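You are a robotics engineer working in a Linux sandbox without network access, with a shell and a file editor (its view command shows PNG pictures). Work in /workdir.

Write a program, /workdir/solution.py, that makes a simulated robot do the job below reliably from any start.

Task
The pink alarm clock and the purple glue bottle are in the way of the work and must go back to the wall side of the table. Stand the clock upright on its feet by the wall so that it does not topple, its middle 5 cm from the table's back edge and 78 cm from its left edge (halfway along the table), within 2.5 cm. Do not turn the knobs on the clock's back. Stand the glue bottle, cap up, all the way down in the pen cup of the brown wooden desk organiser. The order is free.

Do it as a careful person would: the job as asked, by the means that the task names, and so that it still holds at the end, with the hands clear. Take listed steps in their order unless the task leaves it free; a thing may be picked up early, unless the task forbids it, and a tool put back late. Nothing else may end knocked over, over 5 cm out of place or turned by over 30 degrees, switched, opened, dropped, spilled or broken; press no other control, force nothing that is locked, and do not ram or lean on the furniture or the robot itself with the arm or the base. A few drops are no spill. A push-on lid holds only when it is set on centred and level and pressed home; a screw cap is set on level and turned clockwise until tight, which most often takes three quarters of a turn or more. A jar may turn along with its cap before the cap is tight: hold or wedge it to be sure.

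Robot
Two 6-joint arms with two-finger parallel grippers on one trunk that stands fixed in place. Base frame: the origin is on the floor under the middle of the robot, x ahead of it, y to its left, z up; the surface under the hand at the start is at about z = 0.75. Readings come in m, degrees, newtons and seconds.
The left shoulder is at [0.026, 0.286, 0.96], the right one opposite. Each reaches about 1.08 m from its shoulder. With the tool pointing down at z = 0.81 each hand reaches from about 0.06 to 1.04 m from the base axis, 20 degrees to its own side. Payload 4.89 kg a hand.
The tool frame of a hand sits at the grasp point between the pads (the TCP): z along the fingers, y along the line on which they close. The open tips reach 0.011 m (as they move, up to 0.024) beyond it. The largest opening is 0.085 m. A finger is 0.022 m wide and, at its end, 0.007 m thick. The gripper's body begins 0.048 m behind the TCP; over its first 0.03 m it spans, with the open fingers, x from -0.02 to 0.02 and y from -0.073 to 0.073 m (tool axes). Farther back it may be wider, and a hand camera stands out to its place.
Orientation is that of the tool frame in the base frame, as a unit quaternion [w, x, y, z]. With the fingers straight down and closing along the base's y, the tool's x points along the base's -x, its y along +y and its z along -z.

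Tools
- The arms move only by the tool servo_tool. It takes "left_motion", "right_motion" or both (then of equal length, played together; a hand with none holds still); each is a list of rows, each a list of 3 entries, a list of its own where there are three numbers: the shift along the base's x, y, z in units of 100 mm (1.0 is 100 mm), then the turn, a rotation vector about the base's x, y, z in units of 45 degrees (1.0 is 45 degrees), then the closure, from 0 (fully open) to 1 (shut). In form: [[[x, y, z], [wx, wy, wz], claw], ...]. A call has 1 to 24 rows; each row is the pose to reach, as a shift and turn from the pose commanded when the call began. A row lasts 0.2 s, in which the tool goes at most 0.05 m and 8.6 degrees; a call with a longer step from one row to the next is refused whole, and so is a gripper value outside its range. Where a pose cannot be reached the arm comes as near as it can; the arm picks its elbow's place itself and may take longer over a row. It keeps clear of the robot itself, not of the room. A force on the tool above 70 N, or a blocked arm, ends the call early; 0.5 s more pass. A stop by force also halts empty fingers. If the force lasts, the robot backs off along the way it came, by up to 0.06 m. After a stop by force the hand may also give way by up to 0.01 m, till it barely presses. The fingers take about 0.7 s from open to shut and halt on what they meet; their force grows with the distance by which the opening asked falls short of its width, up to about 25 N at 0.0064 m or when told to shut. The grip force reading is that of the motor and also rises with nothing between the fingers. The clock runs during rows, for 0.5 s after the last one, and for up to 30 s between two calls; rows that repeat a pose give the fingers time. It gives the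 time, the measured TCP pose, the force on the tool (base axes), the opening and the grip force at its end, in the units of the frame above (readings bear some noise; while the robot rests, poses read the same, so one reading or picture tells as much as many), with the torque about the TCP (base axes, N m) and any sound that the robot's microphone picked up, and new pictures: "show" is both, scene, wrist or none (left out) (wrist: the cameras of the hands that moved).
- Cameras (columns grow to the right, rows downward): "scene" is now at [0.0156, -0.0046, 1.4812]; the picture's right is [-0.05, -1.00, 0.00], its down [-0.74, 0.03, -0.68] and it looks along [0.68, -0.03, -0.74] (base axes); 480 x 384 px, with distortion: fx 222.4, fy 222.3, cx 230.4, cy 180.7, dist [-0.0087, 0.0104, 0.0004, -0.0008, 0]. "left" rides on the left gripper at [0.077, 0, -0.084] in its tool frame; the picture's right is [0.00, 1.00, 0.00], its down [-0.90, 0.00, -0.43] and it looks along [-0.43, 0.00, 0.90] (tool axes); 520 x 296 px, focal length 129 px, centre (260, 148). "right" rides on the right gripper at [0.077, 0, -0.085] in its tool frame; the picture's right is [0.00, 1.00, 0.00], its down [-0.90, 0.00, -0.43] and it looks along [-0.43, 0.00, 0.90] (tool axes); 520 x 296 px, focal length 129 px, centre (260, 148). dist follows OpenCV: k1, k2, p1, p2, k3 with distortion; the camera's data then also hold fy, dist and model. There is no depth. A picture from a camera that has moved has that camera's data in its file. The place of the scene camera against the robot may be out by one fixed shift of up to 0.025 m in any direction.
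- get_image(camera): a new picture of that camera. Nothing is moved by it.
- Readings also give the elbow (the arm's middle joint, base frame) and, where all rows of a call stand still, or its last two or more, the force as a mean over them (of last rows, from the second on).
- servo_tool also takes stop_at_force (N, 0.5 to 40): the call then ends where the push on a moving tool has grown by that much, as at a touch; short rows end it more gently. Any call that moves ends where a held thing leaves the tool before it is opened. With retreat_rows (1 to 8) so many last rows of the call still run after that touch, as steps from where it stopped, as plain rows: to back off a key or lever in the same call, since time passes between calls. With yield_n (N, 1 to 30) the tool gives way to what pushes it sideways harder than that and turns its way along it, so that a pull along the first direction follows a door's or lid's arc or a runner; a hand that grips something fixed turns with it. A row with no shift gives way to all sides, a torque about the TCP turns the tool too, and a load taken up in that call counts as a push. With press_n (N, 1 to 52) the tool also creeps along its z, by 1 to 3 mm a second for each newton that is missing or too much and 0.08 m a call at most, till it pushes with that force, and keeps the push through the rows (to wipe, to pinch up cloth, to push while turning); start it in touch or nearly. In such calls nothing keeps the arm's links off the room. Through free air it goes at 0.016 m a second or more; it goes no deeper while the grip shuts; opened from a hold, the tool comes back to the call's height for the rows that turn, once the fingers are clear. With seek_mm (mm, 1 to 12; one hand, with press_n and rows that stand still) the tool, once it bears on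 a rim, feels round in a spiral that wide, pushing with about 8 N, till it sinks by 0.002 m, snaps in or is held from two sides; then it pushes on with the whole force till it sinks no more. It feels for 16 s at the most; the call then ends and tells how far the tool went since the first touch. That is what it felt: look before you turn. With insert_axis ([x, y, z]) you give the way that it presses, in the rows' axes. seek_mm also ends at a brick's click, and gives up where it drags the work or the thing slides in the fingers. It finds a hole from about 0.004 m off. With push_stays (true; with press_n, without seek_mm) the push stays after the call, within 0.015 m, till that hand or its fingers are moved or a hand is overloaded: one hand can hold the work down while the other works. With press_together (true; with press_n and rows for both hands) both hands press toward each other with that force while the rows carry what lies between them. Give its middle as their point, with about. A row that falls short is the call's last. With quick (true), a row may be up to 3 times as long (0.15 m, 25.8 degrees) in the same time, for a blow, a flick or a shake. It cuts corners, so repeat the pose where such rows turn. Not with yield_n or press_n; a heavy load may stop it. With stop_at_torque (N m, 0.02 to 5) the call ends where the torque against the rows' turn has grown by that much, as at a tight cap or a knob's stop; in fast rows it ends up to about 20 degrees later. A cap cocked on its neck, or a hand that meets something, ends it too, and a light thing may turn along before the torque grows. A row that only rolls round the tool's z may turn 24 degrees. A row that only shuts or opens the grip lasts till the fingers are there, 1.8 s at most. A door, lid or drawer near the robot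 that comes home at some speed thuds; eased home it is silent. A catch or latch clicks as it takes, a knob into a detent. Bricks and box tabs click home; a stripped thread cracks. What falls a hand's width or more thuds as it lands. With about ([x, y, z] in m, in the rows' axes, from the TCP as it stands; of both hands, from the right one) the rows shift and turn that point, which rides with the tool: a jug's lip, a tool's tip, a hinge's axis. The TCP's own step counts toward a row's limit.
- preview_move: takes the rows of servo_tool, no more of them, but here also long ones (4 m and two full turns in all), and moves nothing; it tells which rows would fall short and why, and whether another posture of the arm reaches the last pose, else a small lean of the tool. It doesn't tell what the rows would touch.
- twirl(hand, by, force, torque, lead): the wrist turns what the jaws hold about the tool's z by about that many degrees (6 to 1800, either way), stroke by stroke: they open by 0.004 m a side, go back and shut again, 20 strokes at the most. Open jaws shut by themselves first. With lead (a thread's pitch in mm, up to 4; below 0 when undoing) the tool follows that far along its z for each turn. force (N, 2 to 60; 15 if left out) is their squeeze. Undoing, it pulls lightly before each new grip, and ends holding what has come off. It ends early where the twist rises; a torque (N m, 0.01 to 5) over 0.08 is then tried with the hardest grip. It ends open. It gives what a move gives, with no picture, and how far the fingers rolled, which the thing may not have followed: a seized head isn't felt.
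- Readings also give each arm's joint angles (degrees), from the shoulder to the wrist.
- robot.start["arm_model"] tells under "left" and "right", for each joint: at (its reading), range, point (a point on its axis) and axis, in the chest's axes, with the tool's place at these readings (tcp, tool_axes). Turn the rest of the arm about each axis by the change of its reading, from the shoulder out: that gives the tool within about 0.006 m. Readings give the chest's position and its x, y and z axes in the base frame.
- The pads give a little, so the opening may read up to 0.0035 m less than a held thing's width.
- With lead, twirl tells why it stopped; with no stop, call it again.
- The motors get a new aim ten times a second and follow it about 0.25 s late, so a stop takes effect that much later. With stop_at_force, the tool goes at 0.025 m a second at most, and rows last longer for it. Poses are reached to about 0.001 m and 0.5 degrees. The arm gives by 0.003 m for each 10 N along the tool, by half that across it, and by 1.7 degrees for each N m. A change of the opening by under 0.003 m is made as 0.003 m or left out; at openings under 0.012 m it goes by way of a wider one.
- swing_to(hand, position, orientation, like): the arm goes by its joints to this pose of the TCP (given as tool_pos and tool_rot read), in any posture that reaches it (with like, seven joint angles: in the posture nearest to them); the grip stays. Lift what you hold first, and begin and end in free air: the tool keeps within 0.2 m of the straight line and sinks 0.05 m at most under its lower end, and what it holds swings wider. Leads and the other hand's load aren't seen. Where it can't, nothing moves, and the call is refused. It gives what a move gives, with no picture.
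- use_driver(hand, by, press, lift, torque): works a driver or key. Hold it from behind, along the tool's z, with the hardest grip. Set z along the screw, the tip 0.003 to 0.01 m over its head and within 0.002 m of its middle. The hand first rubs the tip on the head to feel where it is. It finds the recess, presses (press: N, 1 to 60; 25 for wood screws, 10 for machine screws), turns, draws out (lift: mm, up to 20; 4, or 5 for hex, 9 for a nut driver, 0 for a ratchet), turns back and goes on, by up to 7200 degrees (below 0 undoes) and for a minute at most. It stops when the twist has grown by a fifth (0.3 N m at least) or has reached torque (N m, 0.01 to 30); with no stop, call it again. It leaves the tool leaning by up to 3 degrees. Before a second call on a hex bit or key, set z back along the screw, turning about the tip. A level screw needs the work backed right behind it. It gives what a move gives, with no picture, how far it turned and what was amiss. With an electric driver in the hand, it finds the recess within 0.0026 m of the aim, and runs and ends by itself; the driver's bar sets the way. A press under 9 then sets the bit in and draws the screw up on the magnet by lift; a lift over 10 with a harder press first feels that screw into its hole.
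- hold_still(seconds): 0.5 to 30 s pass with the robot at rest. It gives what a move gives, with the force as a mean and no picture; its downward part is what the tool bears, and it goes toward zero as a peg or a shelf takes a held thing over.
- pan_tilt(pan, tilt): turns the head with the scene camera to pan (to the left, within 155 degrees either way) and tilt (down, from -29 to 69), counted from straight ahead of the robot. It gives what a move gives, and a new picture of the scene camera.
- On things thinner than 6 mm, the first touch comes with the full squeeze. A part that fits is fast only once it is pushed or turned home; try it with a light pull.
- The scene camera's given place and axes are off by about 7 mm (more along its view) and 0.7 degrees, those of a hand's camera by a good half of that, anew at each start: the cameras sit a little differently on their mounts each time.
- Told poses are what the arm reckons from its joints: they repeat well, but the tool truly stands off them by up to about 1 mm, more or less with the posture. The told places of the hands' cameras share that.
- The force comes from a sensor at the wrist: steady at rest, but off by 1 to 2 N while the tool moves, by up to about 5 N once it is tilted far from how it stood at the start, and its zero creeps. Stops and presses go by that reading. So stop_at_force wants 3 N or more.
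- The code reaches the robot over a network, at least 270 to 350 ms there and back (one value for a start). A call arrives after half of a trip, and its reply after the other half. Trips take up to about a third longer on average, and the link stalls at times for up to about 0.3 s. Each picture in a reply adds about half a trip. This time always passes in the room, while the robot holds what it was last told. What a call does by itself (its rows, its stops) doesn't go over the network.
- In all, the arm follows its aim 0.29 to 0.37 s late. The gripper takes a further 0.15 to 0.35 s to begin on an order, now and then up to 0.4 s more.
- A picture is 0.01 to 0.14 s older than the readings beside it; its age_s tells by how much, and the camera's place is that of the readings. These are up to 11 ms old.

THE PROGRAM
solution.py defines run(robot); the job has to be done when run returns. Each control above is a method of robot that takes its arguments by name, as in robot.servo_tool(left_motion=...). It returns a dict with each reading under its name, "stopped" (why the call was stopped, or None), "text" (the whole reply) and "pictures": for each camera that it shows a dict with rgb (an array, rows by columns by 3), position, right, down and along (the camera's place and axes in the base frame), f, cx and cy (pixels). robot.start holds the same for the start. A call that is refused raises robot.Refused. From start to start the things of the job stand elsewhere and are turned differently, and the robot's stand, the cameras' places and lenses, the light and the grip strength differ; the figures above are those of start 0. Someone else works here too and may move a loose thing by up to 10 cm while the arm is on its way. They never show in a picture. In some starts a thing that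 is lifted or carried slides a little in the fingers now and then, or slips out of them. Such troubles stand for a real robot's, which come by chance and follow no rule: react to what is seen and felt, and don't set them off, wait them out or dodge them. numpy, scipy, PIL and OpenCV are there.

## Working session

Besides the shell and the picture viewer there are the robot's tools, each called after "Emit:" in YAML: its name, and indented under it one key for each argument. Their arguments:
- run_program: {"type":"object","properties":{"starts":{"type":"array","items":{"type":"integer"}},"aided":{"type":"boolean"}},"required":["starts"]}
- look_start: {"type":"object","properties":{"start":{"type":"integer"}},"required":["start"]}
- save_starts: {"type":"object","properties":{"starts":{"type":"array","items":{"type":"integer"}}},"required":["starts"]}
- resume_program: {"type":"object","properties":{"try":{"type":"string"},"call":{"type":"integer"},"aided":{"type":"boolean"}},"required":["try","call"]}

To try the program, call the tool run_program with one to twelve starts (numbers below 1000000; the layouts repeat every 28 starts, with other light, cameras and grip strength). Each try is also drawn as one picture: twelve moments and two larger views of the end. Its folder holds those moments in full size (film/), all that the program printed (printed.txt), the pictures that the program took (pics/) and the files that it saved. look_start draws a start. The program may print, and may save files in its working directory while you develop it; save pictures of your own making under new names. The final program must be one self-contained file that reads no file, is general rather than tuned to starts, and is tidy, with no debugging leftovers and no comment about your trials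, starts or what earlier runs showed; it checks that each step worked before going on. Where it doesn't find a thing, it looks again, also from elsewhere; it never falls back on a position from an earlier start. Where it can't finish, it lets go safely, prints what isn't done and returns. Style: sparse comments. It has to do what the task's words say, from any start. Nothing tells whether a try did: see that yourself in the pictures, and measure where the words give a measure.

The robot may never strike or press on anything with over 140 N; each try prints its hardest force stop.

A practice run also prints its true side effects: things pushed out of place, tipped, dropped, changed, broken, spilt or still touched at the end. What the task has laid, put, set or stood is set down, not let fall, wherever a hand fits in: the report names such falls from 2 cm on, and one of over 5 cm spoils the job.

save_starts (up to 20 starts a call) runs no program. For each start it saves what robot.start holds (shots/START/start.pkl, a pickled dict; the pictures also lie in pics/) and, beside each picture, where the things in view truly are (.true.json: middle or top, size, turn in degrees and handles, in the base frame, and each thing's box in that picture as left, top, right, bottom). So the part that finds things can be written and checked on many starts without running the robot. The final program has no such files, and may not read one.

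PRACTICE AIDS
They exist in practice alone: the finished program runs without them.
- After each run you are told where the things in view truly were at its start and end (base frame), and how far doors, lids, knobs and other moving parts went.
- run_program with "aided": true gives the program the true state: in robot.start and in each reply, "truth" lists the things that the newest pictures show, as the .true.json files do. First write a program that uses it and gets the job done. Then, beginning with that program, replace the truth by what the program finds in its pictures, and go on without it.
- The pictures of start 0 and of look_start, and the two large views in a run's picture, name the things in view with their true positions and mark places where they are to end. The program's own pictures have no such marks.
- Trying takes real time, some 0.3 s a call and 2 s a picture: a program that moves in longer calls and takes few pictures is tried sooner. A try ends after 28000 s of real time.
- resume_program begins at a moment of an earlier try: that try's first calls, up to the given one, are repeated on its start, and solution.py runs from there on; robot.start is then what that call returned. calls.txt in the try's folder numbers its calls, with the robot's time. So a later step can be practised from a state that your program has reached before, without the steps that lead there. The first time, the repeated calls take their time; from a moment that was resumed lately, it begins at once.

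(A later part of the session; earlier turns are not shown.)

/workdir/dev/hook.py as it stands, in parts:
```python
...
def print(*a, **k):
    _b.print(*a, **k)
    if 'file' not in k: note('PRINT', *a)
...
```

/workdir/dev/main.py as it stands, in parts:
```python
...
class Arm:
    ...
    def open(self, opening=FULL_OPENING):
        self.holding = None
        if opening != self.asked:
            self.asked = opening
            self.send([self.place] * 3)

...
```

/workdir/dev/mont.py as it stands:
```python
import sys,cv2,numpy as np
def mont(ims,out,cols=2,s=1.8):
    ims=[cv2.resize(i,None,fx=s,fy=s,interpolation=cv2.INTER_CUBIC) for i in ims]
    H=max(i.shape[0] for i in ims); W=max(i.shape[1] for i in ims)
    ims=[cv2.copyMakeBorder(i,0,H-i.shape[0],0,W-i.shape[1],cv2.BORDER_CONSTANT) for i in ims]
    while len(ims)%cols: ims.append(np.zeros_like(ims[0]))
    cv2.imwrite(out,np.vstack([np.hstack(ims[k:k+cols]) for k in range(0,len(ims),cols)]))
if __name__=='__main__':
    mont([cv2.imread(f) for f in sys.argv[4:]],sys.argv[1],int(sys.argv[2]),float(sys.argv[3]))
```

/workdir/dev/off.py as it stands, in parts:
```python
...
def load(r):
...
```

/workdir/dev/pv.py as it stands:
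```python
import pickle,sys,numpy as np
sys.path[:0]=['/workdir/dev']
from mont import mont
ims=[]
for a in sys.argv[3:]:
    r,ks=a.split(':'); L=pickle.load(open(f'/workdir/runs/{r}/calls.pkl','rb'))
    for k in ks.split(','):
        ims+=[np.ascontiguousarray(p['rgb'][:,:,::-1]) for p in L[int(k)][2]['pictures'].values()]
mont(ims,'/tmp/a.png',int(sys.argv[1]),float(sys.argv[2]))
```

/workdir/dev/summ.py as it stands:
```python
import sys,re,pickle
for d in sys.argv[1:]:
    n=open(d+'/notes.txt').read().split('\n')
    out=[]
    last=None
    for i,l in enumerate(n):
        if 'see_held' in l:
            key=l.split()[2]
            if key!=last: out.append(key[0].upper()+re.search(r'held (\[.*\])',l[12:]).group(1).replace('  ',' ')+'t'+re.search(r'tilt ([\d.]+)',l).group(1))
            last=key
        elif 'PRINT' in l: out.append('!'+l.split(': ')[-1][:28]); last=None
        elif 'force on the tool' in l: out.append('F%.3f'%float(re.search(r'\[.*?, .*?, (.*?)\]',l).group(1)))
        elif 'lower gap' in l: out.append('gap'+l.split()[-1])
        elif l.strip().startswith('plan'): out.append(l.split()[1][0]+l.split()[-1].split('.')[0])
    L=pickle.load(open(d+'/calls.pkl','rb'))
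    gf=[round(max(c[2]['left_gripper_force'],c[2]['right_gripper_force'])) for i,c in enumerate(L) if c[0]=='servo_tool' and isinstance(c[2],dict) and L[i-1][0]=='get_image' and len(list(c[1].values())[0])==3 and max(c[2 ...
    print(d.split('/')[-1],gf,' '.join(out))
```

Emit:
run_program:
  starts: [30,34,37,39,41,42,45,56,57,58,59,60]

```text
start 30: the program ran to its end; ended at 151 s after 75 calls; force stops 0; side effects: none; picture: runs/039_start30/film.png
truly, at the start (base frame, m): alarm clock middle [0.46, -0.091, 0.821], turned -90.0 degrees; work table middle [0.599, 0.12, 0.375], turned -90.0 degrees; glue bottle middle [0.328, -0.082, 0.818], turned -136.0 degrees; organiser pen cup top [0.966, -0.134, 0.754], turned -90.0 degrees; checker power switch middle [0.588, -0.297, 0.791], turned to -12.0 degrees (shut -12.0, open 12.0); checker test key middle [0.588, -0.335, 0.794], slid to -0.0 (shut 0.0, open 0.003); clip checker middle [0.615, -0.335, 0.778], turned -90.0 degrees; flexible wire lead middle [0.678, -0.312, 0.754], turned -178.0 degrees; flexible wire lead middle [0.691, -0.318, 0.754], turned 179.0 degrees; flexible wire lead middle [0.704, -0.324, 0.754], turned 177.0 degrees; flexible wire lead middle [0.717, -0.33, 0.754], turned 175.0 degrees; flexible wire lead middle [0.73, -0.312, 0.754], turned 173.0 degrees; flexible wire lead middle [0.541, 0.136, 0.754], turned 80.0 degrees; flexible wire lead middle [0.575, 0.01, 0.783], turned 122.0 degrees; pass tray middle [0.503, -0.197, 0.763], turned -90.0 degrees; banded lead hank middle [0.611, 0.042, 0.769], turned -90.0 degrees
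truly, at the end (base frame, m): alarm clock middle [0.957, 0.124, 0.821], turned -88.0 degrees; work table middle [0.599, 0.12, 0.375], turned -90.0 degrees; glue bottle middle [0.968, -0.13, 0.822], turned -101.0 degrees; organiser pen cup top [0.966, -0.134, 0.754], turned -90.0 degrees
truly, parts that move: checker power switch turns from -12 (shut) to 12 (open) degrees: -12 at the start, -12 to -12 on the way, -12 at the end; checker test key slides from 0 (shut) to 3 (open) mm: -0 at the start, -0 to -0 on the way, -0 at the end; clock time knob turns from 0 (shut) to 360 (open) degrees: -0 at the start, -0 to -0 on the way, -0 at the end; alarm switch slides from 0 (shut) to 9 (open) mm: 0 at the start, 0 to 0 on the way, 0 at the end; organiser upper drawer slides from 0 (shut) to 42 (open) mm: 0 at the start, 0 to 0 on the way, 0 at the end; organiser lower drawer slides from 0 (shut) to 42 (open) mm: 0 at the start, 0 to 0 on the way, 0 at the end

start 34: the program ran to its end; ended at 147 s after 76 calls; force stops 0; side effects: none; picture: runs/039_start34/film.png
truly, at the start (base frame, m): alarm clock middle [0.46, -0.091, 0.821], turned -90.0 degrees; work table middle [0.599, 0.12, 0.375], turned -90.0 degrees; glue bottle middle [0.276, 0.215, 0.818], turned 32.0 degrees; organiser pen cup top [0.966, -0.134, 0.754], turned -90.0 degrees; clock alarm knob middle [0.483, -0.075, 0.813], turned to -0.0 degrees (shut 0.0, open 360.0); checker power switch middle [0.588, -0.297, 0.791], turned to -12.0 degrees (shut -12.0, open 12.0); pass tray middle [0.503, -0.197, 0.763], turned -90.0 degrees; checker test key middle [0.588, -0.335, 0.794], slid to -0.0 (shut 0.0, open 0.003); clip checker middle [0.615, -0.335, 0.778], turned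 -90.0 degrees; flexible wire lead middle [0.575, 0.01, 0.783], turned 122.0 degrees; stiff wire lead middle [0.74, 0.382, 0.769], turned -173.0 degrees; flexible wire lead middle [0.601, 0.01, 0.775], turned 135.0 degrees; stiff wire lead middle [0.695, 0.44, 0.77], turned -11.0 degrees; flexible wire lead middle [0.612, 0.462, 0.754], turned 26.0 degrees; stiff wire lead middle [0.741, 0.396, 0.765], turned 159.0 degrees; stiff wire lead middle [0.715, 0.421, 0.766], turned -35.0 degrees
truly, at the end (base frame, m): alarm clock middle [0.956, 0.125, 0.821], turned -90.0 degrees; work table middle [0.599, 0.12, 0.375], turned -90.0 degrees; glue bottle middle [0.968, -0.128, 0.822], turned -77.0 degrees; organiser pen cup top [0.966, -0.134, 0.754], turned -90.0 degrees
truly, parts that move: clock alarm knob turns from 0 (shut) to 360 (open) degrees: -0 at the start, -0 to -0 on the way, -0 at the end; checker power switch turns from -12 (shut) to 12 (open) degrees: -12 at the start, -12 to -12 on the way, -12 at the end; checker test key slides from 0 (shut) to 3 (open) mm: -0 at the start, -0 to -0 on the way, -0 at the end; organiser upper drawer slides from 0 (shut) to 42 (open) mm: 0 at the start, 0 to 0 on the way, 0 at the end; organiser lower drawer slides from 0 (shut) to 42 (open) mm: 0 at the start, 0 to 0 on the way, 0 at the end

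start 37: the program ran to its end; ended at 191 s after 101 calls; force stops 0; side effects: none; picture: runs/039_start37/film.png
truly, at the start (base frame, m): alarm clock middle [0.46, -0.091, 0.821], turned -90.0 degrees; work table middle [0.599, 0.12, 0.375], turned -90.0 degrees; glue bottle middle [0.365, 0.145, 0.818], turned 1.0 degrees; organiser pen cup top [0.966, -0.134, 0.754], turned -90.0 degrees; checker power switch middle [0.588, -0.297, 0.791], turned to -12.0 degrees (shut -12.0, open 12.0); clock alarm knob middle [0.483, -0.075, 0.813], turned to -0.0 degrees (shut 0.0, open 360.0); checker test key middle [0.588, -0.335, 0.794], slid to -0.0 (shut 0.0, open 0.003); glue bottle cap middle [0.365, 0.145, 0.88], turned 1.0 degrees; pass tray middle [0.503, -0.197, 0.763], turned -90.0 degrees; flexible wire lead middle [0.541, 0.136, 0.754], turned 80.0 degrees; clip checker middle [0.615, -0.335, 0.778], turned -90.0 degrees; flexible wire lead middle [0.575, 0.01, 0.783], turned 122.0 degrees; flexible wire lead middle [0.678, -0.312, 0.754], turned -178.0 degrees; flexible wire lead middle [0.601, 0.01, 0.775], turned 135.0 degrees; flexible wire lead middle [0.691, -0.318, 0.754], turned 179.0 degrees; flexible wire lead middle [0.704, -0.324, 0.754], turned 177.0 degrees
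truly, at the end (base frame, m): alarm clock middle [0.958, 0.124, 0.821], turned -90.0 degrees; work table middle [0.599, 0.12, 0.375], turned -90.0 degrees; glue bottle middle [0.968, -0.129, 0.822], turned 16.0 degrees; organiser pen cup top [0.966, -0.134, 0.754], turned -90.0 degrees
truly, parts that move: checker power switch turns from -12 (shut) to 12 (open) degrees: -12 at the start, -12 to -12 on the way, -12 at the end; clock alarm knob turns from 0 (shut) to 360 (open) degrees: -0 at the start, -0 to -0 on the way, -0 at the end; checker test key slides from 0 (shut) to 3 (open) mm: -0 at the start, -0 to -0 on the way, -0 at the end; organiser upper drawer slides from 0 (shut) to 42 (open) mm: 0 at the start, 0 to 0 on the way, 0 at the end; organiser lower drawer slides from 0 (shut) to 42 (open) mm: 0 at the start, 0 to 0 on the way, 0 at the end
standing the glue bottle in the pen cup: it slipped out of the fingers

start 39: the program ran to its end; ended at 141 s after 74 calls; force stops 0; side effects: none; picture: runs/039_start39/film.png
truly, at the start (base frame, m): alarm clock middle [0.46, -0.091, 0.821], turned -90.0 degrees; work table middle [0.599, 0.12, 0.375], turned -90.0 degrees; glue bottle middle [0.276, 0.018, 0.818], turned -176.0 degrees; organiser pen cup top [0.966, -0.134, 0.754], turned -90.0 degrees; flexible wire lead middle [0.541, 0.136, 0.754], turned 80.0 degrees; banded lead hank middle [0.611, 0.042, 0.769], turned -90.0 degrees; checker power switch middle [0.588, -0.297, 0.791], turned to -12.0 degrees (shut -12.0, open 12.0); flexible wire lead middle [0.575, 0.01, 0.783], turned 122.0 degrees; checker test key middle [0.588, -0.335, 0.794], slid to -0.0 (shut 0.0, open 0.003); flexible wire lead middle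 [0.601, 0.01, 0.775], turned 135.0 degrees; flexible wire lead middle [0.776, 0.086, 0.788], turned 141.0 degrees; alarm switch middle [0.482, -0.086, 0.831], slid to 0.0 (shut 0.0, open 0.009); clock time knob middle [0.483, -0.107, 0.813], turned to -0.0 degrees (shut 0.0, open 360.0); flexible wire lead middle [0.784, 0.071, 0.786], turned 149.0 degrees; flexible wire lead middle [0.772, 0.046, 0.785], turned 158.0 degrees; flexible wire lead middle [0.789, 0.052, 0.788], turned 156.0 degrees
truly, at the end (base frame, m): alarm clock middle [0.959, 0.124, 0.821], turned -89.0 degrees; work table middle [0.599, 0.12, 0.375], turned -90.0 degrees; glue bottle middle [0.967, -0.128, 0.822], turned -135.0 degrees; organiser pen cup top [0.966, -0.134, 0.754], turned -90.0 degrees
truly, parts that move: checker power switch turns from -12 (shut) to 12 (open) degrees: -12 at the start, -12 to -12 on the way, -12 at the end; checker test key slides from 0 (shut) to 3 (open) mm: -0 at the start, -0 to -0 on the way, -0 at the end; alarm switch slides from 0 (shut) to 9 (open) mm: 0 at the start, 0 to 0 on the way, 0 at the end; clock time knob turns from 0 (shut) to 360 (open) degrees: -0 at the start, -0 to -0 on the way, -0 at the end; clock alarm knob turns from 0 (shut) to 360 (open) degrees: -0 at the start, -0 to -0 on the way, -0 at the end; organiser upper drawer slides from 0 (shut) to 42 (open) mm: 0 at the start, 0 to 0 on the way, 0 at the end; organiser lower drawer slides from 0 (shut) to 42 (open) mm: 0 at the start, 0 to 0 on the way, 0 at the end

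start 41: the program ran to its end; ended at 144 s after 75 calls; force stops 0; side effects: none; picture: runs/039_start41/film.png
truly, at the start (base frame, m): alarm clock middle [0.46, -0.041, 0.821], turned -90.0 degrees; work table middle [0.599, 0.17, 0.375], turned -90.0 degrees; glue bottle middle [0.344, 0.128, 0.818], turned -110.0 degrees; organiser pen cup top [0.966, -0.084, 0.754], turned -90.0 degrees; checker test key middle [0.588, -0.285, 0.794], slid to -0.0 (shut 0.0, open 0.003); clip checker middle [0.615, -0.285, 0.778], turned -90.0 degrees; checker power switch middle [0.588, -0.247, 0.791], turned to -12.0 degrees (shut -12.0, open 12.0); flexible wire lead middle [0.704, -0.274, 0.754], turned 177.0 degrees; flexible wire lead middle [0.717, -0.28, 0.754], turned 175.0 degrees; flexible wire lead middle [0.691, -0.268, 0.754], turned 179.0 degrees; flexible wire lead middle [0.678, -0.262, 0.754], turned -178.0 degrees; flexible wire lead middle [0.73, -0.262, 0.754], turned 173.0 degrees; smoky storage box middle [0.835, -0.365, 0.825], turned -90.0 degrees; retainer clip middle [0.626, 0.227, 0.771], turned 53.0 degrees; retainer clip middle [0.641, 0.231, 0.771], turned -21.0 degrees; insulating tape roll middle [0.8, -0.29, 0.763], turned -90.0 degrees
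truly, at the end (base frame, m): alarm clock middle [0.955, 0.174, 0.821], turned -89.0 degrees; work table middle [0.599, 0.17, 0.375], turned -90.0 degrees; glue bottle middle [0.968, -0.079, 0.822], turned 167.0 degrees; organiser pen cup top [0.966, -0.084, 0.754], turned -90.0 degrees
truly, parts that move: checker test key slides from 0 (shut) to 3 (open) mm: -0 at the start, -0 to -0 on the way, -0 at the end; checker power switch turns from -12 (shut) to 12 (open) degrees: -12 at the start, -12 to -12 on the way, -12 at the end; organiser upper drawer slides from 0 (shut) to 42 (open) mm: 0 at the start, 0 to 0 on the way, 0 at the end; organiser lower drawer slides from 0 (shut) to 42 (open) mm: 0 at the start, 0 to 0 on the way, 0 at the end

start 42: the program ran to its end; ended at 144 s after 74 calls; force stops 0; side effects: none; picture: runs/039_start42/film.png
truly, at the start (base frame, m): alarm clock middle [0.46, -0.091, 0.821], turned -90.0 degrees; work table middle [0.599, 0.12, 0.375], turned -90.0 degrees; glue bottle middle [0.268, 0.275, 0.818], turned -103.0 degrees; organiser pen cup top [0.966, -0.134, 0.754], turned -90.0 degrees; alarm switch middle [0.482, -0.086, 0.831], slid to 0.0 (shut 0.0, open 0.009); clock time knob middle [0.483, -0.107, 0.813], turned to -0.0 degrees (shut 0.0, open 360.0); clock alarm knob middle [0.483, -0.075, 0.813], turned to -0.0 degrees (shut 0.0, open 360.0); checker power switch middle [0.588, -0.297, 0.791], turned to -12.0 degrees (shut -12.0, open 12.0); pass tray middle [0.503, -0.197, 0.763], turned -90.0 degrees; flexible wire lead middle [0.575, 0.01, 0.783], turned 122.0 degrees; flexible wire lead middle [0.601, 0.01, 0.775], turned 135.0 degrees; checker test key middle [0.588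, -0.335, 0.794], slid to -0.0 (shut 0.0, open 0.003); flexible wire lead middle [0.541, 0.136, 0.754], turned 80.0 degrees; clip checker middle [0.615, -0.335, 0.778], turned -90.0 degrees; glue bottle cap middle [0.268, 0.275, 0.88], turned -103.0 degrees; small bag of terminal locks middle [0.776, -0.075, 0.759]
truly, at the end (base frame, m): alarm clock middle [0.956, 0.124, 0.821], turned -90.0 degrees; work table middle [0.599, 0.12, 0.375], turned -90.0 degrees; glue bottle middle [0.966, -0.13, 0.822], turned 136.0 degrees; organiser pen cup top [0.966, -0.134, 0.754], turned -90.0 degrees
truly, parts that move: alarm switch slides from 0 (shut) to 9 (open) mm: 0 at the start, 0 to 0 on the way, 0 at the end; clock time knob turns from 0 (shut) to 360 (open) degrees: -0 at the start, -0 to -0 on the way, -0 at the end; clock alarm knob turns from 0 (shut) to 360 (open) degrees: -0 at the start, -0 to -0 on the way, -0 at the end; checker power switch turns from -12 (shut) to 12 (open) degrees: -12 at the start, -12 to -12 on the way, -12 at the end; checker test key slides from 0 (shut) to 3 (open) mm: -0 at the start, -0 to -0 on the way, -0 at the end; organiser upper drawer slides from 0 (shut) to 42 (open) mm: 0 at the start, 0 to 0 on the way, 0 at the end; organiser lower drawer slides from 0 (shut) to 42 (open) mm: 0 at the start, 0 to 0 on the way, 0 at the end

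start 45: the program ran to its end; ended at 142 s after 75 calls; force stops 0; side effects: none; picture: runs/039_start45/film.png
truly, at the start (base frame, m): alarm clock middle [0.46, -0.041, 0.821], turned -90.0 degrees; work table middle [0.599, 0.17, 0.375], turned -90.0 degrees; glue bottle middle [0.431, 0.284, 0.818], turned 139.0 degrees; organiser pen cup top [0.966, -0.084, 0.754], turned -90.0 degrees; stiff wire lead middle [0.74, 0.432, 0.769], turned -173.0 degrees; stiff wire lead middle [0.695, 0.49, 0.77], turned -11.0 degrees; stiff wire lead middle [0.741, 0.446, 0.765], turned 159.0 degrees; stiff wire lead middle [0.715, 0.471, 0.766], turned -35.0 degrees; stiff wire lead middle [0.707, 0.499, 0.77], turned -167.0 degrees; stiff wire lead middle [0.727, 0.486, 0.772], turned -168.0 degrees; flexible wire lead middle [0.612, 0.512, 0.754], turned 26.0 degrees; glue bottle cap middle [0.431, 0.284, 0.88], turned 139.0 degrees; stiff wire lead middle [0.694, 0.516, 0.775], turned -179.0 degrees; stiff wire lead middle [0.677, 0.503, 0.763], turned 20.0 degrees; stiff wire lead middle [0.695, 0.5, 0.764], turned 18.0 degrees; stiff wire lead middle [0.714, 0.488, 0.762], turned 31.0 degrees
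truly, at the end (base frame, m): alarm clock middle [0.953, 0.174, 0.821], turned -89.0 degrees; work table middle [0.599, 0.17, 0.375], turned -90.0 degrees; glue bottle middle [0.969, -0.082, 0.822], turned 79.0 degrees; organiser pen cup top [0.966, -0.084, 0.754], turned -90.0 degrees
truly, parts that move: checker power switch turns from -12 (shut) to 12 (open) degrees: -12 at the start, -12 to -12 on the way, -12 at the end; checker test key slides from 0 (shut) to 3 (open) mm: -0 at the start, -0 to -0 on the way, -0 at the end; organiser upper drawer slides from 0 (shut) to 42 (open) mm: 0 at the start, 0 to 0 on the way, 0 at the end; organiser lower drawer slides from 0 (shut) to 42 (open) mm: 0 at the start, 0 to 0 on the way, 0 at the end

start 56: the program ran to its end; ended at 143 s after 76 calls; force stops 0; side effects: none; picture: runs/039_start56/film.png
truly, at the start (base frame, m): alarm clock middle [0.51, -0.241, 0.821], turned -90.0 degrees; work table middle [0.648, -0.03, 0.375], turned -90.0 degrees; glue bottle middle [0.293, 0.082, 0.818], turned -15.0 degrees; organiser pen cup top [1.016, -0.284, 0.754], turned -90.0 degrees; clock time knob middle [0.533, -0.257, 0.813], turned to -0.0 degrees (shut 0.0, open 360.0); clock alarm knob middle [0.533, -0.225, 0.813], turned to -0.0 degrees (shut 0.0, open 360.0); checker power switch middle [0.638, -0.447, 0.791], turned to -12.0 degrees (shut -12.0, open 12.0); pass tray middle [0.553, -0.347, 0.763], turned -90.0 degrees; checker test key middle [0.638, -0.485, 0.794], slid to -0.0 (shut 0.0, open 0.003); flexible wire lead middle [0.662, 0.312, 0.754], turned 26.0 degrees; flexible wire lead middle [0.666, 0.33, 0.754], turned -141.0 degrees; stiff wire lead middle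 [0.745, 0.29, 0.77], turned -11.0 degrees; stiff wire lead middle [0.79, 0.232, 0.769], turned -173.0 degrees; flexible wire lead middle [0.639, 0.344, 0.754], turned 1.0 degrees; clip checker middle [0.665, -0.485, 0.778], turned -90.0 degrees; stiff wire lead middle [0.727, 0.303, 0.763], turned 20.0 degrees
truly, at the end (base frame, m): alarm clock middle [1.004, -0.026, 0.821], turned -89.0 degrees; work table middle [0.648, -0.03, 0.375], turned -90.0 degrees; glue bottle middle [1.017, -0.28, 0.822], turned 46.0 degrees; organiser pen cup top [1.016, -0.284, 0.754], turned -90.0 degrees
truly, parts that move: clock time knob turns from 0 (shut) to 360 (open) degrees: -0 at the start, -0 to -0 on the way, -0 at the end; clock alarm knob turns from 0 (shut) to 360 (open) degrees: -0 at the start, -0 to -0 on the way, -0 at the end; checker power switch turns from -12 (shut) to 12 (open) degrees: -12 at the start, -12 to -12 on the way, -12 at the end; checker test key slides from 0 (shut) to 3 (open) mm: -0 at the start, -0 to -0 on the way, -0 at the end; organiser upper drawer slides from 0 (shut) to 42 (open) mm: 0 at the start, 0 to 0 on the way, 0 at the end; organiser lower drawer slides from 0 (shut) to 42 (open) mm: 0 at the start, 0 to 0 on the way, 0 at the end

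start 57: the program ran to its end; ended at 1148 s after 631 calls; force stops 0; side effects: none; picture: runs/039_start57/film.png
truly, at the start (base frame, m): alarm clock middle [0.51, -0.091, 0.821], turned -90.0 degrees; work table middle [0.649, 0.12, 0.375], turned -90.0 degrees; glue bottle middle [0.354, 0.021, 0.818], turned 148.0 degrees; organiser pen cup top [1.016, -0.134, 0.754], turned -90.0 degrees; checker power switch middle [0.638, -0.297, 0.791], turned to -12.0 degrees (shut -12.0, open 12.0); checker test key middle [0.638, -0.335, 0.794], slid to -0.0 (shut 0.0, open 0.003); flexible wire lead middle [0.591, 0.136, 0.754], turned 80.0 degrees; glue bottle cap middle [0.354, 0.021, 0.88], turned 148.0 degrees; clip checker middle [0.665, -0.335, 0.778], turned -90.0 degrees; pass tray middle [0.553, -0.197, 0.763], turned -90.0 degrees; rework tray middle [0.553, -0.377, 0.763], turned -90.0 degrees; banded lead hank middle [0.661, 0.042, 0.769], turned -90.0 degrees; flexible wire lead middle [0.625, 0.009, 0.783], turned 122.0 degrees; flexible wire lead middle [0.728, -0.312, 0.754], turned -178.0 degrees; flexible wire lead middle [0.651, 0.01, 0.775], turned 135.0 degrees; flexible wire lead middle [0.741, -0.318, 0.754], turned 179.0 degrees
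truly, at the end (base frame, m): alarm clock middle [1.004, 0.122, 0.821], turned -90.0 degrees; work table middle [0.649, 0.12, 0.375], turned -90.0 degrees; glue bottle middle [1.016, -0.129, 0.822], turned 162.0 degrees; organiser pen cup top [1.016, -0.134, 0.754], turned -90.0 degrees
truly, parts that move: checker power switch turns from -12 (shut) to 12 (open) degrees: -12 at the start, -12 to -12 on the way, -12 at the end; checker test key slides from 0 (shut) to 3 (open) mm: -0 at the start, -0 to -0 on the way, -0 at the end; organiser upper drawer slides from 0 (shut) to 42 (open) mm: 0 at the start, 0 to 0 on the way, 0 at the end; organiser lower drawer slides from 0 (shut) to 42 (open) mm: 0 at the start, 0 to 0 on the way, 0 at the end
standing the glue bottle in the pen cup: the arm could not finish a move
standing the glue bottle in the pen cup: the arm could not finish a move
standing the glue bottle in the pen cup: the arm could not finish a move
standing the glue bottle in the pen cup: the arm could not finish a move
standing the glue bottle in the pen cup: the arm could not finish a move
standing the glue bottle in the pen cup: the arm could not finish a move
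standing the glue bottle in the pen cup: the arm could not finish a move
standing the glue bottle in the pen cup: the arm could not finish a move
standing the glue bottle in the pen cup: the arm could not finish a move
standing the glue bottle in the pen cup: the arm could not finish a move
standing the glue bottle in the pen cup: the arm could not finish a move
standing the glue bottle in the pen cup: the arm could not finish a move
standing the glue bottle in the pen cup: the arm could not finish a move

start 58: the program ran to its end; ended at 159 s after 85 calls; force stops 0; side effects: none; picture: runs/039_start58/film.png
truly, at the start (base frame, m): alarm clock middle [0.46, -0.091, 0.821], turned -90.0 degrees; work table middle [0.599, 0.12, 0.375], turned -90.0 degrees; glue bottle middle [0.328, -0.082, 0.818], turned -136.0 degrees; organiser pen cup top [0.966, -0.134, 0.754], turned -90.0 degrees; checker test key middle [0.588, -0.335, 0.794], slid to -0.0 (shut 0.0, open 0.003); checker power switch middle [0.588, -0.297, 0.791], turned to -12.0 degrees (shut -12.0, open 12.0); clip checker middle [0.615, -0.335, 0.778], turned -90.0 degrees; flexible wire lead middle [0.691, -0.318, 0.754], turned 179.0 degrees; flexible wire lead middle [0.678, -0.312, 0.754], turned -178.0 degrees; flexible wire lead middle [0.704, -0.324, 0.754], turned 177.0 degrees; flexible wire lead middle [0.717, -0.33, 0.754], turned 175.0 degrees; flexible wire lead middle [0.541, 0.136, 0.754], turned 80.0 degrees; flexible wire lead middle [0.575, 0.01, 0.783], turned 122.0 degrees; retainer clip middle [0.594, 0.203, 0.767], turned -91.0 degrees; smoky storage box middle [0.835, -0.415, 0.825], turned -90.0 degrees; flexible wire lead middle [0.73, -0.312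, 0.754], turned 173.0 degrees
truly, at the end (base frame, m): alarm clock middle [0.955, 0.125, 0.821], turned -91.0 degrees; work table middle [0.599, 0.12, 0.375], turned -90.0 degrees; glue bottle middle [0.968, -0.13, 0.822], turned -106.0 degrees; organiser pen cup top [0.966, -0.134, 0.754], turned -90.0 degrees
truly, parts that move: checker test key slides from 0 (shut) to 3 (open) mm: -0 at the start, -0 to -0 on the way, -0 at the end; checker power switch turns from -12 (shut) to 12 (open) degrees: -12 at the start, -12 to -12 on the way, -12 at the end; organiser upper drawer slides from 0 (shut) to 42 (open) mm: 0 at the start, 0 to 0 on the way, 0 at the end; organiser lower drawer slides from 0 (shut) to 42 (open) mm: 0 at the start, 0 to 0 on the way, 0 at the end

start 59: the program ran to its end; ended at 173 s after 94 calls; force stops 0; side effects: none; picture: runs/039_start59/film.png
truly, at the start (base frame, m): alarm clock middle [0.46, -0.141, 0.821], turned -90.0 degrees; work table middle [0.599, 0.07, 0.375], turned -90.0 degrees; glue bottle middle [0.423, 0.136, 0.818], turned 127.0 degrees; organiser pen cup top [0.966, -0.184, 0.754], turned -90.0 degrees; glue bottle cap middle [0.423, 0.136, 0.88], turned 127.0 degrees; checker power switch middle [0.588, -0.347, 0.791], turned to -12.0 degrees (shut -12.0, open 12.0); checker test key middle [0.588, -0.385, 0.794], slid to -0.0 (shut 0.0, open 0.003); flexible wire lead middle [0.541, 0.086, 0.754], turned 80.0 degrees; clip checker middle [0.615, -0.385, 0.778], turned -90.0 degrees; clock time knob middle [0.483, -0.157, 0.813], turned to -0.0 degrees (shut 0.0, open 360.0); flexible wire lead middle [0.678, -0.362, 0.754], turned -178.0 degrees; flexible wire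 lead middle [0.691, -0.368, 0.754], turned 179.0 degrees; clock alarm knob middle [0.483, -0.125, 0.813], turned to -0.0 degrees (shut 0.0, open 360.0); flexible wire lead middle [0.776, 0.036, 0.788], turned 141.0 degrees; flexible wire lead middle [0.704, -0.374, 0.754], turned 177.0 degrees; flexible wire lead middle [0.73, -0.362, 0.754], turned 173.0 degrees
truly, at the end (base frame, m): alarm clock middle [0.957, 0.076, 0.821], turned -90.0 degrees; work table middle [0.599, 0.07, 0.375], turned -90.0 degrees; glue bottle middle [0.967, -0.18, 0.822], turned 130.0 degrees; organiser pen cup top [0.966, -0.184, 0.754], turned -90.0 degrees
truly, parts that move: checker power switch turns from -12 (shut) to 12 (open) degrees: -12 at the start, -12 to -12 on the way, -12 at the end; checker test key slides from 0 (shut) to 3 (open) mm: -0 at the start, -0 to -0 on the way, -0 at the end; clock time knob turns from 0 (shut) to 360 (open) degrees: -0 at the start, -0 to -0 on the way, -0 at the end; clock alarm knob turns from 0 (shut) to 360 (open) degrees: -0 at the start, -0 to -0 on the way, -0 at the end; organiser upper drawer slides from 0 (shut) to 42 (open) mm: 0 at the start, 0 to 0 on the way, 0 at the end; organiser lower drawer slides from 0 (shut) to 42 (open) mm: 0 at the start, 0 to 0 on the way, 0 at the end
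standing the alarm clock by the wall: it slipped out of the fingers

start 60: the program ran to its end; ended at 204 s after 101 calls; force stops 0; side effects: none; picture: runs/039_start60/film.png
truly, at the start (base frame, m): alarm clock middle [0.46, -0.091, 0.821], turned -90.0 degrees; work table middle [0.599, 0.12, 0.375], turned -90.0 degrees; glue bottle middle [0.392, 0.139, 0.818], turned -168.0 degrees; organiser pen cup top [0.966, -0.134, 0.754], turned -90.0 degrees; glue bottle cap middle [0.392, 0.139, 0.88], turned -168.0 degrees; clock alarm knob middle [0.483, -0.075, 0.813], turned to -0.0 degrees (shut 0.0, open 360.0); checker power switch middle [0.588, -0.297, 0.791], turned to -12.0 degrees (shut -12.0, open 12.0); flexible wire lead middle [0.541, 0.136, 0.754], turned 80.0 degrees; checker test key middle [0.588, -0.335, 0.794], slid to -0.0 (shut 0.0, open 0.003); pass tray middle [0.503, -0.197, 0.763], turned -90.0 degrees; clip checker middle [0.615, -0.335, 0.778], turned -90.0 degrees; flexible wire lead middle [0.612, 0.462, 0.754], turned 26.0 degrees; stiff wire lead middle [0.74, 0.382, 0.769], turned -173.0 degrees; flexible wire lead middle [0.575, 0.01, 0.783], turned 122.0 degrees; flexible wire lead middle [0.616, 0.48, 0.754], turned -141.0 degrees; stiff wire lead middle [0.695, 0.44, 0.77], turned -11.0 degrees
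truly, at the end (base frame, m): alarm clock middle [0.954, 0.123, 0.821], turned -89.0 degrees; work table middle [0.599, 0.12, 0.375], turned -90.0 degrees; glue bottle middle [0.967, -0.13, 0.822], turned -163.0 degrees; organiser pen cup top [0.966, -0.134, 0.754], turned -90.0 degrees
truly, parts that move: clock alarm knob turns from 0 (shut) to 360 (open) degrees: -0 at the start, -0 to -0 on the way, -0 at the end; checker power switch turns from -12 (shut) to 12 (open) degrees: -12 at the start, -12 to -12 on the way, -12 at the end; checker test key slides from 0 (shut) to 3 (open) mm: -0 at the start, -0 to -0 on the way, -0 at the end; organiser upper drawer slides from 0 (shut) to 42 (open) mm: 0 at the start, 0 to 0 on the way, 0 at the end; organiser lower drawer slides from 0 (shut) to 42 (open) mm: 0 at the start, 0 to 0 on the way, 0 at the end
standing the glue bottle in the pen cup: it slipped out of the fingers
```

```bash
cd /workdir && python3 dev/summ.py runs/039_* | cut -c1-330; awk '/plan/{n++} n==1||n==2{print}' runs/039_start57/notes.txt | cut -c1-200 | grep -v "get_image\|preview" | head -40; python3 - <<'E'
import pickle
L=pickle.load(open('/workdir/runs/039_start57/calls.pkl','rb'))
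k=0
for i,c in enumerate(L):
    if c[0]=='servo_tool' and 'short' in c[2]['text']:
        print(i,c[2]['text'][:500].replace('\n',' | '),c[2]['right_joint angles']); k+=1
        if k>1: break
E
```

```text
039_start30 [34, 13] r135 G[13.3 -0. 30.6]t1.0 l130 A[18.8 3. 14.6]t5.7 F0.840 gap0.0009
039_start34 [22, 6] r135 G[14.5 0.1 28.2]t1.3 l130 A[16.3 0.6 11.7]t2.1 F0.832 gap0.0008
039_start37 [32, 32, 11] r135 !it slipped out of the finger r135 G[18.  0.1 34.9]t0.3 l130 A[20.4 1. 12.3]t2.6 F0.835 gap0.0005
039_start39 [29, 8] r135 G[15.1 0.4 31.1]t1.3 l130 A[17.3 -0.4 10.3]t0.8 F0.831 gap-0.0002
039_start41 [29, 8] l135 G[13.2 -0.1 32.7]t0.5 l130 A[16.6 -0.8 9.7]t1.1 F0.830 gap-0.0000
039_start42 [42, 14] r135 G[26.7 0.1 43.4]t3.0 l130 A[20.5 2. 14. ]t6.0 F0.836 gap0.0010
039_start45 [25, 11] r135 G[14.2 -0.3 29.8]t1.1 l130 A[17.2 0.2 10.4]t1.8 F0.832 gap0.0010
039_start56 [22, 8] r135 G[13.9 -0. 30.4]t1.1 r130 A[18.4 -0.1 12.5]t2.0 F0.835 gap0.0012
039_start57 [26, 26, 26, 26, 26, 26, 26, 25, 26, 26, 26, 26, 26, 26, 25, 26, 26, 26, 25, 12] r125 G[17.7 0.3 28.8]t1.5 !the arm could not finish a m F0.847 r125 G[17.7 -0.1 27.9]t1.5 !the arm could not finish a m F0.848 r125 G[18.3 0.4 27.6]t2.5 !the arm could not finish a m F0.848 r125 G[17.5 0.2 29. ]t2.8 !the arm could not fi
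039_start58 [38, 14, 6] r135 G[14.8 1.1 31.1]t0.4 l130 A[26.4 3.6 16.3]t7.1 F0.842 gap0.0007
039_start59 [23, 10, 10] r135 G[23.5 -0. 39. ]t0.4 l130 !it slipped out of the finger l130 A[16.9 0.1 10.8]t1.9 F0.831 gap0.0008
039_start60 [24, 24, 11] r135 !it slipped out of the finger r135 G[26.5 -0.1 44.1]t1.7 F0.872 l130 A[22.7 2.8 16.3]t6.6 F0.839 gap0.0008
   plan right [0.3473 0.0324 0.8463] yaw -60.4 tilt 125.0
31 servo right 43.7 [0.3331, 0.0581, 0.9914] [-1.1, -1.1, -0.1] 0.0852  
   search the glue bottle [0.3551 0.0188 0.8179] yaw -4.2 tilt 0.0
33 servo right 46.5 [0.3331, 0.058, 0.9912] [-1.3, -1.3, -0.3] 0.0552  
34 servo right 48.2 [0.3372, 0.057, 0.9012] [-1.2, -1.0, -0.3] 0.0552  
   fit the glue bottle [0.3534 0.0214 0.8185] yaw -2.9 tilt 0.2 q 0.87 moved [-1.7  2.6  0.6] [0.1 0.3 1.3]
   fit the glue bottle [0.3533 0.0216 0.8185] yaw -4.2 tilt 0.2 q 0.90 moved [-0.1  0.2 -0. ] [-0.  -0.  -1.3]
36 servo right 50.0 [0.3349, 0.0586, 0.9018] [-0.6, -1.2, -0.2] 0.0552  
37 servo right 53.6 [0.347, 0.0332, 0.8468] [-1.3, -0.8, -0.4] 0.0552  
   fit the glue bottle [0.3535 0.0213 0.818 ] yaw -2.7 tilt 0.2 q 1.00 moved [ 0.1 -0.  -0.5] [ 0.  -0.   0.2]
39 servo right 56.3 [0.3468, 0.0333, 0.847] [-1.4, -0.6, -0.1] 0.0307  
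40 servo right 58.7 [0.3477, 0.0326, 1.0199] [-1.6, -0.6, -0.9] 0.0307  
41 servo right 63.5 [1.0045, -0.1229, 1.0059] [-2.0, -1.2, -1.2] 0.0307  
   see_held the glue bottle [ 1.0166 -0.1287  0.9749] yaw -25.5 tilt 1.5 held [17.7  0.3 28.8]
   search the desk organiser [ 1.0332 -0.1819  0.796 ] yaw -19.0 tilt 0.0
43 servo right 65.8 [1.0175, -0.1226, 1.0022] [-8.5, -1.3, -1.7] 0.0307  
PRINT standing the glue bottle in the pen cup: the arm could not finish a move
44 servo right 71.2 [0.3485, 0.0313, 1.0194] [-0.8, -1.4, -0.6] 0.0307  
45 servo right 76.9 [0.3484, 0.0319, 0.9012] [-1.3, -1.3, -0.3] 0.0307  
46 servo right 80.4 [0.3488, 0.0316, 0.8473] [-0.8, -1.1, 0.6] 0.0307 stopped in row 13 (right hand): the force on the tool changed by as mu 
47 servo right 82.4 [0.3488, 0.0317, 0.8473] [-1.0, -0.6, -0.4] 0.0389  
48 servo right 84.6 [0.3225, 0.083, 0.8879] [-1.1, -1.2, -0.9] 0.0389  
49 servo right 87.2 [0.3226, 0.0829, 0.8878] [-1.3, -1.3, -0.8] 0.0852  
50 servo right 88.8 [0.3225, 0.0826, 1.0001] [-1.2, -1.6, -0.6] 0.0852  
51 servo right 92.9 [0.6501, -0.3001, 1.2997] [-1.9, -0.8, -0.2] 0.0852  
52 pan_tilt {'pan': 0, 'tilt': 47} 
   search the desk organiser [ 1.0267 -0.1791  0.796 ] yaw 0.6 tilt 0.0
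54 servo right 98.2 [0.8195, -0.1785, 0.9997] [-1.9, -0.5, 0.3] 0.0852  
   search the desk organiser [ 1.0158 -0.1806  0.7959] yaw -0.6 tilt 0.0
   fit the glue bottle [ 1.0173 -0.1295  0.8219] yaw -27.6 tilt 0.0 q 0.02 moved [ 0.  -0.4  0. ] [-0. -0.  0.]
56 servo right 101.8 [0.6501, -0.3011, 1.2999] [-1.2, -0.4, -0.6] 0.0852  
57 pan_tilt {'pan': 0, 'tilt': 47} 
   search the glue bottle [0.3502 0.0252 0.818 ] yaw 0.0 tilt 0.0
59 servo right 108.0 [0.3501, 0.0258, 0.9998] [0.7, -0.7, 0.2] 0.0852  
   search the glue bottle [0.3554 0.019  0.818 ] yaw -0.2 tilt 0.0
65 servo right 114.0 [0.6501, -0.3006, 1.3003] [-2.4, -1.0, -0.1] 0.0852  
   plan right [0.3488 0.0306 0.8463] yaw -60.2 tilt 125.0
73 servo right 120.3 [0.3344, 0.0557, 0.9916] [-0.6, -1.6, -0.5] 0.0852  
   search the glue bottle [0.3559 0.0168 0.8179] yaw -5.5 tilt 0.0
75 servo right 123.3 [0.3349, 0.0556, 0.9917] [-1.4, -1.6, -0.1] 0.0552  
43 time_s: 65.8 | left_tool_pos: [0.6493, 0.3002, 1.3002] | left_tool_rot: [0.384, -0.001, 0.923, 0.0] | left_ft_force: [0.4, 1.6, 0.0] | left_moment: [-0.17, 0.03, -0.26] | left_opening: 0.0852 | left_gripper_force: 0.0 | left_joint angles: [-2.0, -6.6, 0.0, 94.0, 132.6, 88.6, -1.3] | left_elbow: [0.012, 0.4109, 1.382] | right_tool_pos: [1.0175, -0.1226, 1.0022] | right_tool_rot: [0.436, 0.263, 0.85, -0.136] | right_ft_force: [-8.5, -1.3, -1.7] | right_moment: [-0.07, -0.14, 0.16] | right_opening: 0.0307 | right_gripper_forc [18.6, 80.1, 0.0, 3.2, 123.1, 130.6, 37.7]
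85 time_s: 142.6 | left_tool_pos: [0.6491, 0.2997, 1.3003] | left_tool_rot: [0.384, 0.0, 0.923, 0.0] | left_ft_force: [0.5, 2.1, 0.7] | left_moment: [-0.22, 0.1, -0.32] | left_opening: 0.0852 | left_gripper_force: 0.1 | left_joint angles: [-1.9, -6.6, 0.0, 94.0, 132.6, 88.6, -1.3] | left_elbow: [0.012, 0.4109, 1.382] | right_tool_pos: [1.0178, -0.123, 1.004] | right_tool_rot: [0.44, 0.265, 0.847, -0.136] | right_ft_force: [-8.1, 0.5, 1.4] | right_moment: [-0.11, -0.37, 0.2] | right_opening: 0.0304 | right_gripper_force: 25.9 |  [18.6, 79.3, 0.0, 4.9, 124.6, 130.8, 37.7]
```

```bash
cd /workdir && grep -A1 "see_held the glue" runs/039_start57/notes.txt | grep search | cut -c1-100; python3 dev/pv.py 2 1.5 039_start57:42,55 035_start1:42 039_start30:31
```

```text
   search the desk organiser [ 1.0332 -0.1819  0.796 ] yaw -19.0 tilt 0.0
   search the desk organiser [ 1.0349 -0.1831  0.796 ] yaw -20.8 tilt 0.0
   search the desk organiser [ 1.0332 -0.1819  0.796 ] yaw -18.7 tilt 0.0
   search the desk organiser [ 1.0377 -0.1847  0.796 ] yaw -23.9 tilt 0.0
   search the desk organiser [ 1.0319 -0.181   0.796 ] yaw -17.7 tilt 0.0
   search the desk organiser [ 1.0363 -0.1837  0.796 ] yaw -22.3 tilt 0.0
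   search the desk organiser [ 1.0353 -0.1833  0.796 ] yaw -21.0 tilt 0.0
   search the desk organiser [ 1.0371 -0.1843  0.796 ] yaw -22.9 tilt 0.0
   search the desk organiser [ 1.0347 -0.1831  0.796 ] yaw -20.7 tilt 0.0
   search the desk organiser [ 1.0354 -0.1837  0.796 ] yaw -21.8 tilt 0.0
   search the desk organiser [ 1.0346 -0.1828  0.796 ] yaw -20.4 tilt 0.0
   search the desk organiser [ 1.032  -0.1811  0.796 ] yaw -17.7 tilt 0.0
   search the desk organiser [ 1.0369 -0.1842  0.7959] yaw -23.2 tilt 0.0
   search the desk organiser [ 1.0158 -0.1805  0.7964] yaw -0.2 tilt 0.1
```

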